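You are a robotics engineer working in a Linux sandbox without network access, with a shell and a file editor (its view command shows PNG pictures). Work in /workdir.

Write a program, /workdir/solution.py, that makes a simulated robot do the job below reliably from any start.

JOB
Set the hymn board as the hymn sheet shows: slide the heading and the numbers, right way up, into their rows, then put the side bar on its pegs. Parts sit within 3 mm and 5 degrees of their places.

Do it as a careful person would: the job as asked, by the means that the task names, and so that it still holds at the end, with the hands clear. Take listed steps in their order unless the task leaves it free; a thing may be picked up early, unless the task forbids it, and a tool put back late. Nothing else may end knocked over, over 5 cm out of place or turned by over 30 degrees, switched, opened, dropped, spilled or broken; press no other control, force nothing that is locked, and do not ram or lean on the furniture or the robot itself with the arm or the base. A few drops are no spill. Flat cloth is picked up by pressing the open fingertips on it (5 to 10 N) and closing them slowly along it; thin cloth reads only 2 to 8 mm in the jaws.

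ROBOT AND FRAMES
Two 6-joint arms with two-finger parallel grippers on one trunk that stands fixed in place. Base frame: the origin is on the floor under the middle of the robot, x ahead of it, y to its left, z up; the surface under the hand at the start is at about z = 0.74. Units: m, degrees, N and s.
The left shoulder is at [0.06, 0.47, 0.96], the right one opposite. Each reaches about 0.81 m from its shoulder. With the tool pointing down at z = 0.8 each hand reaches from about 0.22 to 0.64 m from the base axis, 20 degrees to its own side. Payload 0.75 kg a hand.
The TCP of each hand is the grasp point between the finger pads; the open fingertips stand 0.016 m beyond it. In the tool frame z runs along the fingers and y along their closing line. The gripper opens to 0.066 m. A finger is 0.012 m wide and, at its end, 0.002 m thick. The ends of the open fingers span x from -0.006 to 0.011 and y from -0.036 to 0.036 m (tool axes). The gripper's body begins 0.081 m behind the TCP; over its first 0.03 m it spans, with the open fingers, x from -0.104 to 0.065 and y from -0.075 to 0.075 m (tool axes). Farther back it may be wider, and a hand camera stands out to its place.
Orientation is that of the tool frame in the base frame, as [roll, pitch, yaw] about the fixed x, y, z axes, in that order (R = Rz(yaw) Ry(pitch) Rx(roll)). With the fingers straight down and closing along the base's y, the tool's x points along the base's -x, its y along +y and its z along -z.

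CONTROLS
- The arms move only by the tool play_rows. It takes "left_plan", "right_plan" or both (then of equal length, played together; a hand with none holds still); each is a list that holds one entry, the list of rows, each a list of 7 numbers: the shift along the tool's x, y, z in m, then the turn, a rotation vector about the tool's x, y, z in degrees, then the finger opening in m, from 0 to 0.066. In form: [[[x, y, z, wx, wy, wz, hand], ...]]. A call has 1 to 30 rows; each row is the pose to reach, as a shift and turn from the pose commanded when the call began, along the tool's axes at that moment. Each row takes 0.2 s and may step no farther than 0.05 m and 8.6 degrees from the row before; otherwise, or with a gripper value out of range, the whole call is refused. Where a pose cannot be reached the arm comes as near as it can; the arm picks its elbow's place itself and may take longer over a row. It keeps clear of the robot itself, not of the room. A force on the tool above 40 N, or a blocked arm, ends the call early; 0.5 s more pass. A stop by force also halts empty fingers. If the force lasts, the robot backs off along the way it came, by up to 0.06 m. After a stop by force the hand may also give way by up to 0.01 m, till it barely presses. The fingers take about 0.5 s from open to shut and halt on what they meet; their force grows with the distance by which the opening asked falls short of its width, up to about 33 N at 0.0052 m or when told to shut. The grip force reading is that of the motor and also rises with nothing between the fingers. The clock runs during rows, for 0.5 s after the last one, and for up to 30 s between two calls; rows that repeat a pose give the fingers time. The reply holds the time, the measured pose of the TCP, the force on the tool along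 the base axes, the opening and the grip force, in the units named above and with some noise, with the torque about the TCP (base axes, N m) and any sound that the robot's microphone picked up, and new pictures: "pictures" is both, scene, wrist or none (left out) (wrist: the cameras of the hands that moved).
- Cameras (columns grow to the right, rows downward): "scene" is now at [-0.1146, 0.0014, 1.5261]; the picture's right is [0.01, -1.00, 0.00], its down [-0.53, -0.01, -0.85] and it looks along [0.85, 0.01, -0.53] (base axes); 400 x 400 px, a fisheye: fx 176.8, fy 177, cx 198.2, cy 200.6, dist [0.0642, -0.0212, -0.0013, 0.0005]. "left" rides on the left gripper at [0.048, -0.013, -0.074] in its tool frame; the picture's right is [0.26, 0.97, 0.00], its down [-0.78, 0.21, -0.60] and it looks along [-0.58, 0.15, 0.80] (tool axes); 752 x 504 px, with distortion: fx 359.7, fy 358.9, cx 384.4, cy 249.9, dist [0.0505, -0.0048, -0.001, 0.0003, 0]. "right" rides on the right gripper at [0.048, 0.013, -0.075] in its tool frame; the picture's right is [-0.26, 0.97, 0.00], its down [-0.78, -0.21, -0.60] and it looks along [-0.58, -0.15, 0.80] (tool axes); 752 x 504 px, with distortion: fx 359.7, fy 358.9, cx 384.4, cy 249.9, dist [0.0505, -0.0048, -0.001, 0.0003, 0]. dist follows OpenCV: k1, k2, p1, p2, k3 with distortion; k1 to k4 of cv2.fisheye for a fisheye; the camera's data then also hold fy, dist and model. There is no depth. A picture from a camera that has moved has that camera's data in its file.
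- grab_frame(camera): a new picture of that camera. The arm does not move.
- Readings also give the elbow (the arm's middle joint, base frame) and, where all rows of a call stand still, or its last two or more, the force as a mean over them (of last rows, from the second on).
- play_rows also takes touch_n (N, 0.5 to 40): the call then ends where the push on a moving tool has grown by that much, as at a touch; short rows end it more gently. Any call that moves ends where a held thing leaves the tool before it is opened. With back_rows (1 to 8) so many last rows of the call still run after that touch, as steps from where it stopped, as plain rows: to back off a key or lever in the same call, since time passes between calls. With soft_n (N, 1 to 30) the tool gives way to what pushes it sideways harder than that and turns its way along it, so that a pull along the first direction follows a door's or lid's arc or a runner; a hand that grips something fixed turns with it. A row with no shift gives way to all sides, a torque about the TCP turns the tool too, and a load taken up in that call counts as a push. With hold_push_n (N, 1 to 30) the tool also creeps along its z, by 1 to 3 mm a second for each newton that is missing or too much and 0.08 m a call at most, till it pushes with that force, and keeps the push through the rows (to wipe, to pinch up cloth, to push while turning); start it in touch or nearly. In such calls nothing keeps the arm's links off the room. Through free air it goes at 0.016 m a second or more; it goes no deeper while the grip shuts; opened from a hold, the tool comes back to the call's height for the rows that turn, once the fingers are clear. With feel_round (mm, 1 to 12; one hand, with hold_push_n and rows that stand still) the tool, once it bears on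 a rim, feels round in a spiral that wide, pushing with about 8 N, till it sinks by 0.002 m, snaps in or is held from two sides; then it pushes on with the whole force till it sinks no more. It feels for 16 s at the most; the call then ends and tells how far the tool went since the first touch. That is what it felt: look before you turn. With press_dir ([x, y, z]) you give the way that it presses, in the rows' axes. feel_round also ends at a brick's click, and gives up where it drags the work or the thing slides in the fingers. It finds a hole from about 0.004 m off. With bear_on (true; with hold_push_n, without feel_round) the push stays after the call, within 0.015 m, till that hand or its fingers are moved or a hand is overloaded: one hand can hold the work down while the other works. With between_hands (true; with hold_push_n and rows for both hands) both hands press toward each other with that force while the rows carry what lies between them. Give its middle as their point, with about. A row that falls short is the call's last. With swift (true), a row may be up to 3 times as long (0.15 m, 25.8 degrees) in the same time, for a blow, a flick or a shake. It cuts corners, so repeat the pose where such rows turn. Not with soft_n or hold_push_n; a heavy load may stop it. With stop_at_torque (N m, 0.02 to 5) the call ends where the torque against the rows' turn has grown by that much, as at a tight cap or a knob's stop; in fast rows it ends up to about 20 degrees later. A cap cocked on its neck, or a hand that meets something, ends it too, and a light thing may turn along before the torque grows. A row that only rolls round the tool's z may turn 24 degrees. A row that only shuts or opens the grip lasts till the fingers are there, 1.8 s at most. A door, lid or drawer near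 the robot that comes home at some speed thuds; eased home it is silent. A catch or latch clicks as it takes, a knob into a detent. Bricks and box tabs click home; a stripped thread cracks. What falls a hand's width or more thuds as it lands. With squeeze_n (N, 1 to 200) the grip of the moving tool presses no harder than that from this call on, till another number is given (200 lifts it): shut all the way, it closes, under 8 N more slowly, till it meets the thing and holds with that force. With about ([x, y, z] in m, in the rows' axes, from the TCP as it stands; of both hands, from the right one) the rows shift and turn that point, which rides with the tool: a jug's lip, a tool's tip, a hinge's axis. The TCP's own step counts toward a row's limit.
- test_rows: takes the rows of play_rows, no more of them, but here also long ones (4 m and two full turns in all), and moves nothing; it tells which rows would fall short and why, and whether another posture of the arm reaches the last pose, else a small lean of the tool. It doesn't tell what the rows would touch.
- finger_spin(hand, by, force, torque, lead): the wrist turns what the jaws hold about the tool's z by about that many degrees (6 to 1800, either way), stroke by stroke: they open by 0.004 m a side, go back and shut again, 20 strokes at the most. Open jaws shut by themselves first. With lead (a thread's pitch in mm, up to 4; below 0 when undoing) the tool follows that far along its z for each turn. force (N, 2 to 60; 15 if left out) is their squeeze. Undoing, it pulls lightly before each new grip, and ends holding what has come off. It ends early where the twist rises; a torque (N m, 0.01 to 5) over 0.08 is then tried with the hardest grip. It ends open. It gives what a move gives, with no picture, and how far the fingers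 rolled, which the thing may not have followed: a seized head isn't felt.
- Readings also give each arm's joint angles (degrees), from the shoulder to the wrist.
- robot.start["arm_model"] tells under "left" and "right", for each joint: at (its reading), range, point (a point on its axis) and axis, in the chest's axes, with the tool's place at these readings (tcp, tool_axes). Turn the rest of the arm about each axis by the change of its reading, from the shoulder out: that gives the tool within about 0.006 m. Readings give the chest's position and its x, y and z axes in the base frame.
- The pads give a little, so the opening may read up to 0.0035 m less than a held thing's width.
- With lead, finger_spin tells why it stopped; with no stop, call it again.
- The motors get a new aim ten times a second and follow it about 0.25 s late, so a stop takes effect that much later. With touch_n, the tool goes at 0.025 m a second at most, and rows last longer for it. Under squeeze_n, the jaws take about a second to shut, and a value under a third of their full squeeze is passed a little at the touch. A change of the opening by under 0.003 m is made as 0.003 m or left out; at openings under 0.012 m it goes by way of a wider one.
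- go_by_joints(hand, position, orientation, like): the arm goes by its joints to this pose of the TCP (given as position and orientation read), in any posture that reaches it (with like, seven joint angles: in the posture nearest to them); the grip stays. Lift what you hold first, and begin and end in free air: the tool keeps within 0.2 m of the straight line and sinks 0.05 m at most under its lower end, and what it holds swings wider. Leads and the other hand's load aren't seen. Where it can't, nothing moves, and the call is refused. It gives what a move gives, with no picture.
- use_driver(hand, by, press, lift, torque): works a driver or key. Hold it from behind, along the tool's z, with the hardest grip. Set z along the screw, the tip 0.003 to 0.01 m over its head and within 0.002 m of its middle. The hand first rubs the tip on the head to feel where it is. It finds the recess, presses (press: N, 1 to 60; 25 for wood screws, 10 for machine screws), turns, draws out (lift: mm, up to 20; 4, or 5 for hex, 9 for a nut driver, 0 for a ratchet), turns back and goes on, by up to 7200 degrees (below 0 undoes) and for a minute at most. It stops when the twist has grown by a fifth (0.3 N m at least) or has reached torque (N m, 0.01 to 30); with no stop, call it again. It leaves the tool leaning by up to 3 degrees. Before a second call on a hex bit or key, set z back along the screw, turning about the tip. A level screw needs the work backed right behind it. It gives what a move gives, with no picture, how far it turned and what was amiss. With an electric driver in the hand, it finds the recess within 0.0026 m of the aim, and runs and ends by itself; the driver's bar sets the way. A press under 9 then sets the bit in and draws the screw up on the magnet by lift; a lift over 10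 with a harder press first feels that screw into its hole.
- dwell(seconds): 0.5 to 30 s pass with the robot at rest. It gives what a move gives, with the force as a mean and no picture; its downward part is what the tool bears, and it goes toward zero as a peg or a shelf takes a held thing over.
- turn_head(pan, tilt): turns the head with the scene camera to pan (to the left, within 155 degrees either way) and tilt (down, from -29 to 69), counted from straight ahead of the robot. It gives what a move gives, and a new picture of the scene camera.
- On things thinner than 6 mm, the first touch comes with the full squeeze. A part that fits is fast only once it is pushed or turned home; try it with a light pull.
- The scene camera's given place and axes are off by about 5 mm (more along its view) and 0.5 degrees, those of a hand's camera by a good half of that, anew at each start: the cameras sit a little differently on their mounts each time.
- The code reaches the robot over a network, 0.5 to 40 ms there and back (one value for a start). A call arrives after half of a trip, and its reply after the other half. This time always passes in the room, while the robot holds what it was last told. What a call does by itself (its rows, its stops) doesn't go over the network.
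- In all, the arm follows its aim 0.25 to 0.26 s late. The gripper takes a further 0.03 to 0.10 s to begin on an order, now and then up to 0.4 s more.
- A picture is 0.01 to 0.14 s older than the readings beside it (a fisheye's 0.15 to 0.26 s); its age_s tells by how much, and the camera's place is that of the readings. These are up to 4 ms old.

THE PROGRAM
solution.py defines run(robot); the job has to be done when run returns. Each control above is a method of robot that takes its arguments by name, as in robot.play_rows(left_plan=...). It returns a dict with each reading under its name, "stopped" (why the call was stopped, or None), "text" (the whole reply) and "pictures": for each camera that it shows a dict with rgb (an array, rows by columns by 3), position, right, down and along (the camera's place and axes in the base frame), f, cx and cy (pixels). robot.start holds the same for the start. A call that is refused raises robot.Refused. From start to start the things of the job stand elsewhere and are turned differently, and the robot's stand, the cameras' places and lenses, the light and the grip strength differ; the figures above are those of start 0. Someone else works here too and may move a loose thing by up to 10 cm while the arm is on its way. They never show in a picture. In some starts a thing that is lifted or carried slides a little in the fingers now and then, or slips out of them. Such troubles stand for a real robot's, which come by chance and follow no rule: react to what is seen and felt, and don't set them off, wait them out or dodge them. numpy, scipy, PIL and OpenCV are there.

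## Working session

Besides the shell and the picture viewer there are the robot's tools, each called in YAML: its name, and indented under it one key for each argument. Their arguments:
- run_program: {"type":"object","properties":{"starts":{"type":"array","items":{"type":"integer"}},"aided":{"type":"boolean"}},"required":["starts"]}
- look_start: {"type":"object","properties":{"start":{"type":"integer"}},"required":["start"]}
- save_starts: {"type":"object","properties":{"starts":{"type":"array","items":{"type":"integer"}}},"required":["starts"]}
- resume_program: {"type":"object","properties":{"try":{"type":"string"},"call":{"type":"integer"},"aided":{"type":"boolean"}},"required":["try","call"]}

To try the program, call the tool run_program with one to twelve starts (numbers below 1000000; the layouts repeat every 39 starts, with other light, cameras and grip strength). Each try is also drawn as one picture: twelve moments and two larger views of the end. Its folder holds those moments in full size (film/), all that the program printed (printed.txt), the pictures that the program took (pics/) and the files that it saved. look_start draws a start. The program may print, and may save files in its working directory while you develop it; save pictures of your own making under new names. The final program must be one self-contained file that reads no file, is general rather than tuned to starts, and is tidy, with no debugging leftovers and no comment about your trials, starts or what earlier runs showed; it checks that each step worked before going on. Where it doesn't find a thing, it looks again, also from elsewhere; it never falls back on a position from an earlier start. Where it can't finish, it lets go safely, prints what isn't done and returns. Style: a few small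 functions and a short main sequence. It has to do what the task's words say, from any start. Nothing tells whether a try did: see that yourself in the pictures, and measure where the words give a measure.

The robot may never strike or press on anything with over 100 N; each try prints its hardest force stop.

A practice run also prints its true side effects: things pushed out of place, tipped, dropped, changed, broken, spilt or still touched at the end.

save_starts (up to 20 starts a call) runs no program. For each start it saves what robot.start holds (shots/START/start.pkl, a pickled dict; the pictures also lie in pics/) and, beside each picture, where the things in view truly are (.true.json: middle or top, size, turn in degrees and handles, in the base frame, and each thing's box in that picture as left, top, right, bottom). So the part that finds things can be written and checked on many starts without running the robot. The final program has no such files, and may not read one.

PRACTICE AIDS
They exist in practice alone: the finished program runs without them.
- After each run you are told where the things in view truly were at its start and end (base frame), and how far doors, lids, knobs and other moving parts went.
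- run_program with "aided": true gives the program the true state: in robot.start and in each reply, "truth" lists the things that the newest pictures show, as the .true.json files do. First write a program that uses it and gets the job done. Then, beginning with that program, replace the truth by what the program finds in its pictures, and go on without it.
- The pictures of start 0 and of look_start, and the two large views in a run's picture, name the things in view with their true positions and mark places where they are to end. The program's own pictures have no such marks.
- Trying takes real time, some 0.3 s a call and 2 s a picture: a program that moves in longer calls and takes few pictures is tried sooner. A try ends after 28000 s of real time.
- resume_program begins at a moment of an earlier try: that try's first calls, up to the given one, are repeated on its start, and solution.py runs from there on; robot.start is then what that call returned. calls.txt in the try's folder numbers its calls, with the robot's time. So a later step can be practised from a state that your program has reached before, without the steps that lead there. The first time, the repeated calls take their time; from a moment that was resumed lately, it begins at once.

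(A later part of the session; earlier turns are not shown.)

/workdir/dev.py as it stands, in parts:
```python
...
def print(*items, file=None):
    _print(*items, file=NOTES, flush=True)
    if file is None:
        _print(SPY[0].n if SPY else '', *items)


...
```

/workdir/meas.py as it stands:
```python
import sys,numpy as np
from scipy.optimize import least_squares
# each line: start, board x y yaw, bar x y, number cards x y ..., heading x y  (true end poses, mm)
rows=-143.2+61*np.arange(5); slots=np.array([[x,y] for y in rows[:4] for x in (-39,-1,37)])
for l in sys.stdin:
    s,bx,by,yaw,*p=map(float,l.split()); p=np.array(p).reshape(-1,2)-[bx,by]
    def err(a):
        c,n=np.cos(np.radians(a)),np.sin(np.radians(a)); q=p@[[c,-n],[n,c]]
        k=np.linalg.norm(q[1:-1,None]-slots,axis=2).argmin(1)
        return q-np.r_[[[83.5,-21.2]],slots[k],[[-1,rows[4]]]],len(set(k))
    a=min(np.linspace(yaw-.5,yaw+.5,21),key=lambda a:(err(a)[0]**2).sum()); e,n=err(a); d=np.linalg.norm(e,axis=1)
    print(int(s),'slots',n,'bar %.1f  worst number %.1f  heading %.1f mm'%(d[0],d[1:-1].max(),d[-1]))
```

View /workdir/v/c.png

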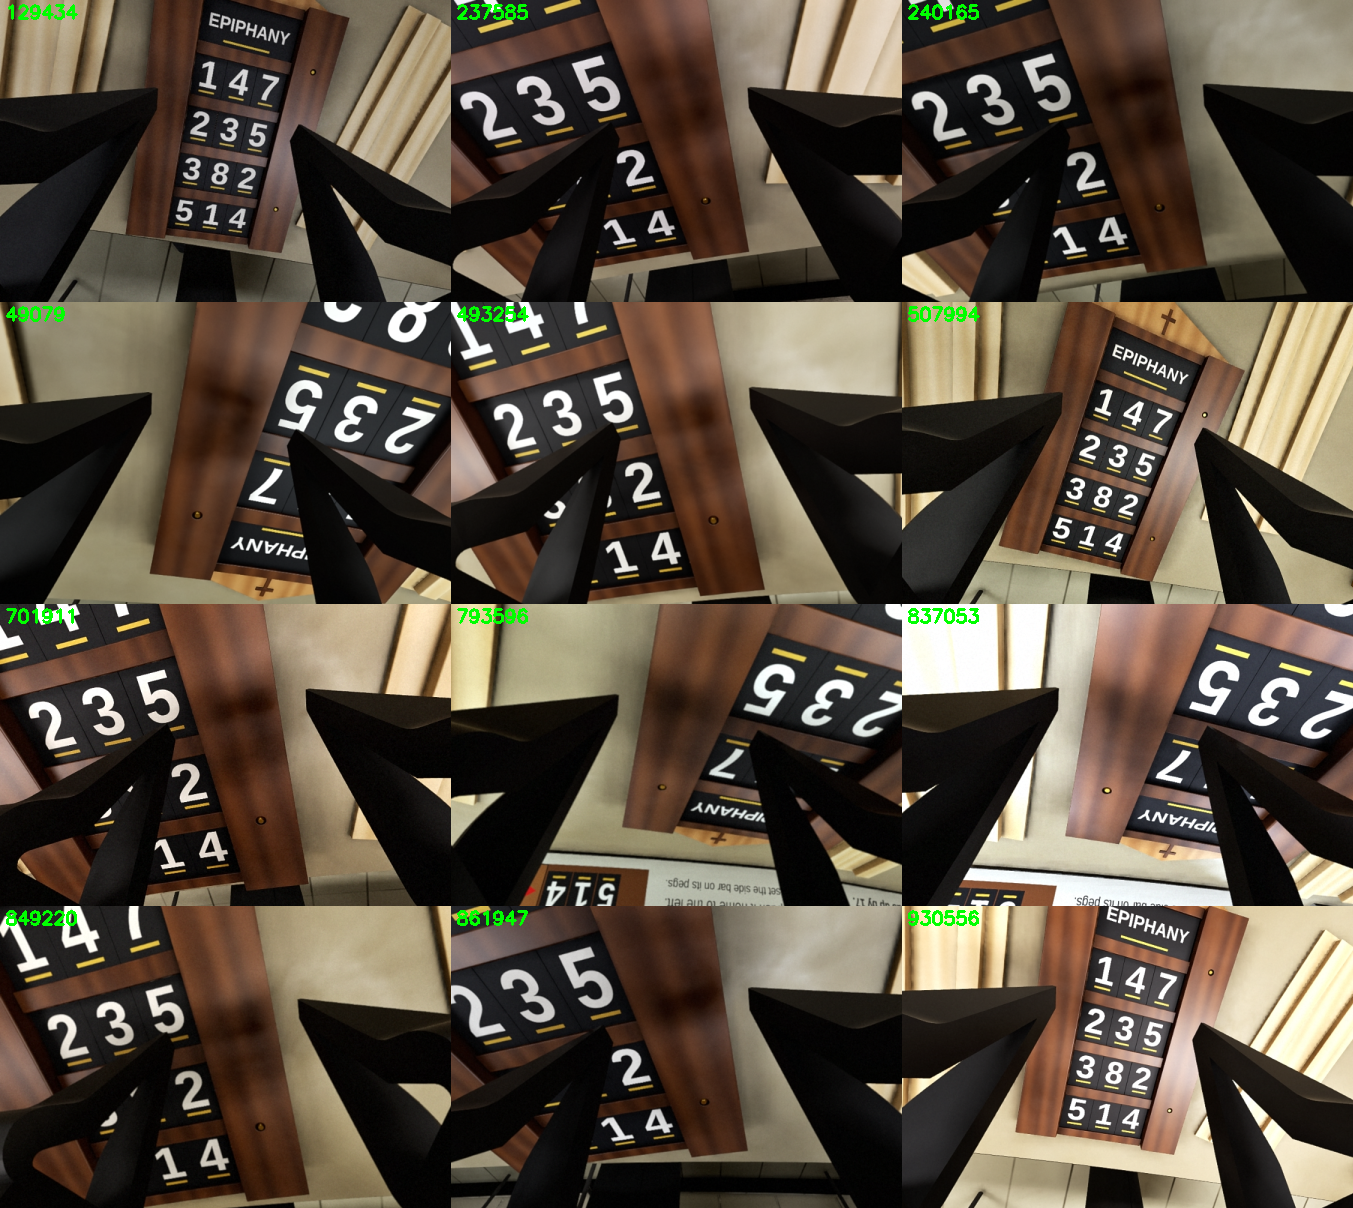

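```bash
cd /workdir && python3 - <<'E'
import cv2,glob,numpy as np
ds=sorted(glob.glob('runs/048_*'))
for k in range(2):
    ims=[]
    for d in ds[6*k:6*k+6]:
        im=cv2.imread(d+'/film.png')[715:885,115:525]
        im=cv2.resize(im,None,fx=2.2,fy=2.2,interpolation=cv2.INTER_CUBIC)
        cv2.putText(im,d.split('start')[1],(5,22),0,.8,(0,255,0),2); ims.append(im)
    cv2.imwrite(f'v/lab{k}.png',np.vstack([np.hstack(ims[i:i+2]) for i in (0,2,4)]))
E
```

```text
(no output)
```

View /workdir/v/lab0.png

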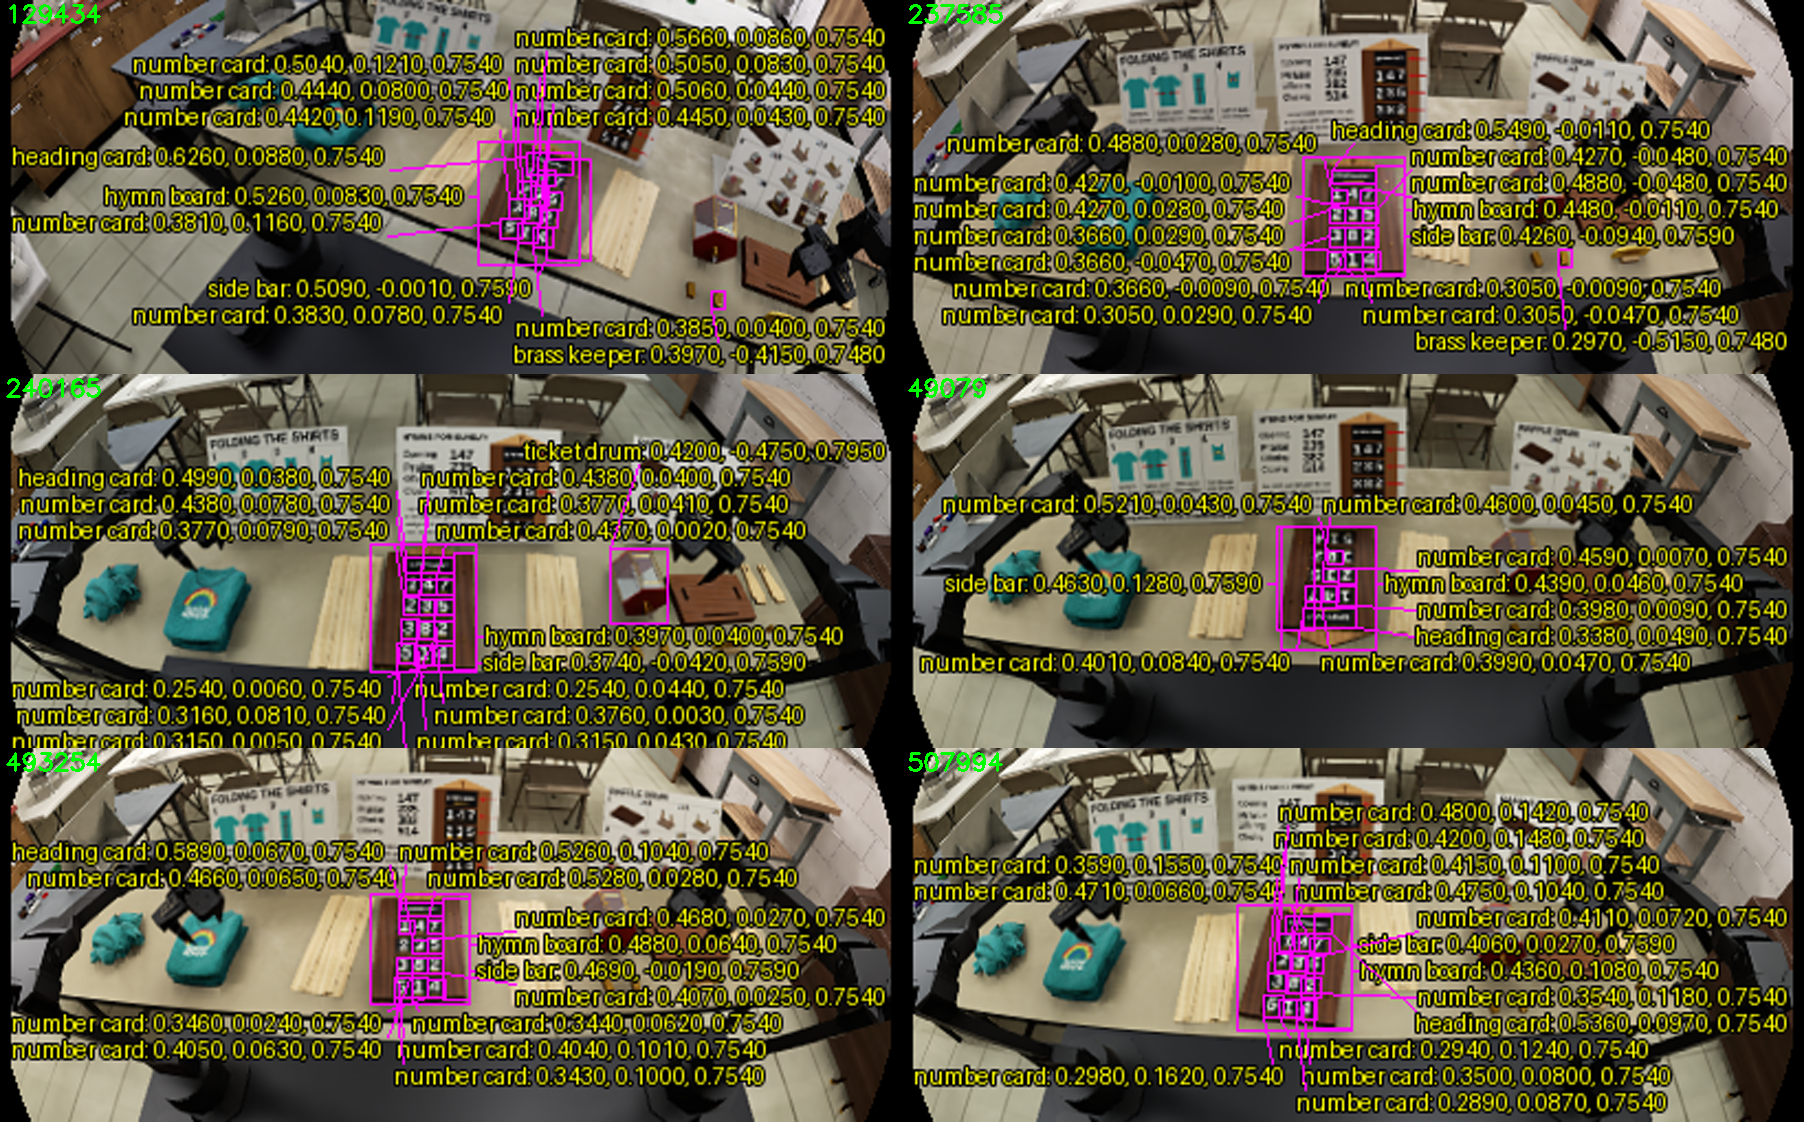

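View /workdir/v/lab1.png

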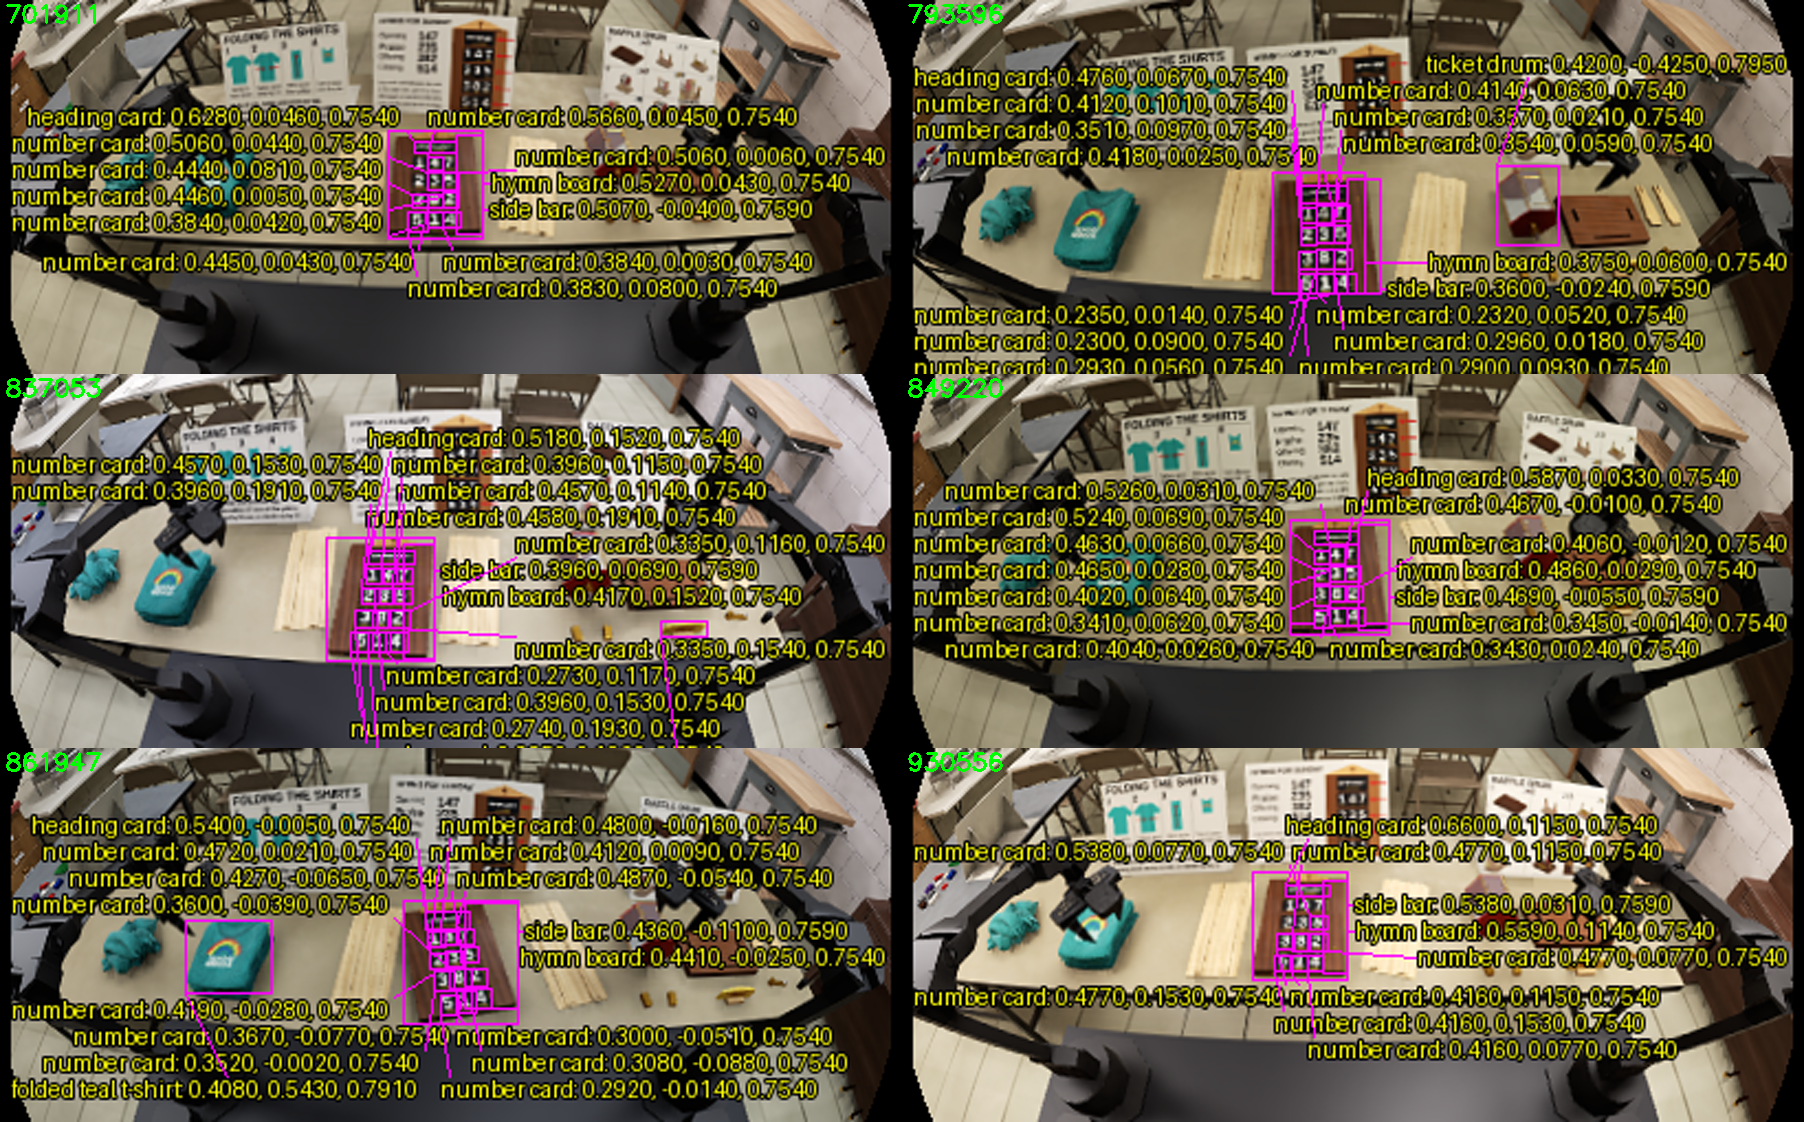

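```bash
cd /workdir && sed 's/np.linspace(yaw-.5,yaw+.5,21)/np.arange(-180,180,.05)/' meas.py > meas2.py && python3 meas2.py <<'E'
129434 526 83 0 509 -1 566 86 504 121 505 83 444 80 506 44 442 119 445 43 381 116 383 78 385 40 626 88
237585 448 -11 0 426 -94 488 28 427 -48 427 -10 488 -48 427 28 366 29 366 -47 366 -9 305 -9 305 29 305 -47 549 -11
240165 397 40 0 374 -42 438 40 438 78 377 41 377 79 437 2 254 6 254 44 316 81 376 3 315 5 315 43 499 38
49079 439 46 0 463 128 521 43 460 45 459 7 398 9 401 84 399 47 338 49
493254 488 64 0 469 -19 526 104 466 65 528 28 468 27 407 25 346 24 344 62 405 63 404 101 343 100 589 67
507994 436 108 0 406 27 480 142 420 148 359 155 415 110 471 66 475 104 411 72 354 118 294 124 298 162 350 80 289 87 536 97
701911 527 43 0 507 -40 566 45 506 44 506 6 444 81 446 5 384 42 445 43 384 3 383 80 628 46
793596 375 60 0 360 -24 414 63 412 101 357 21 351 97 354 59 418 25 235 14 232 52 230 90 296 18 293 56 290 93 476 67
837053 417 152 0 396 69 457 153 396 115 396 191 457 114 458 191 335 116 335 154 273 117 396 153 274 193 518 152
849220 486 29 0 469 -55 526 31 467 -10 524 69 463 66 406 -12 465 28 402 64 341 62 345 -14 404 26 343 24 527 -7 587 33
861947 441 -25 0 436 -110 480 -16 472 21 412 9 427 -65 487 -54 360 -39 419 -28 367 -77 300 -51 352 -2 308 -88 292 -14 540 -5
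930556 559 114 0 538 31 538 77 477 115 477 77 477 153 416 115 416 153 416 77 660 115
E
md5sum solution.py; python3 -c "import solution; print(solution.run)"
```

```text
129434 slots 10 bar 0.8  worst number 1.2  heading 0.7 mm
237585 slots 11 bar 0.4  worst number 0.6  heading 0.3 mm
240165 slots 11 bar 1.0  worst number 1.3  heading 1.4 mm
49079 slots 6 bar 0.7  worst number 0.9  heading 0.5 mm
493254 slots 10 bar 1.0  worst number 1.0  heading 0.4 mm
507994 slots 12 bar 0.3  worst number 1.5  heading 1.1 mm
701911 slots 9 bar 0.8  worst number 0.9  heading 0.5 mm
793596 slots 12 bar 1.0  worst number 1.1  heading 0.7 mm
837053 slots 10 bar 1.1  worst number 0.9  heading 0.2 mm
849220 slots 12 bar 0.7  worst number 1.3  heading 1.4 mm
861947 slots 12 bar 1.0  worst number 1.0  heading 0.2 mm
930556 slots 7 bar 0.5  worst number 0.2  heading 0.2 mm
3fefab39972f205aa87ef1531aab191d  solution.py
<function run at 0x7f359aecdb20>
```

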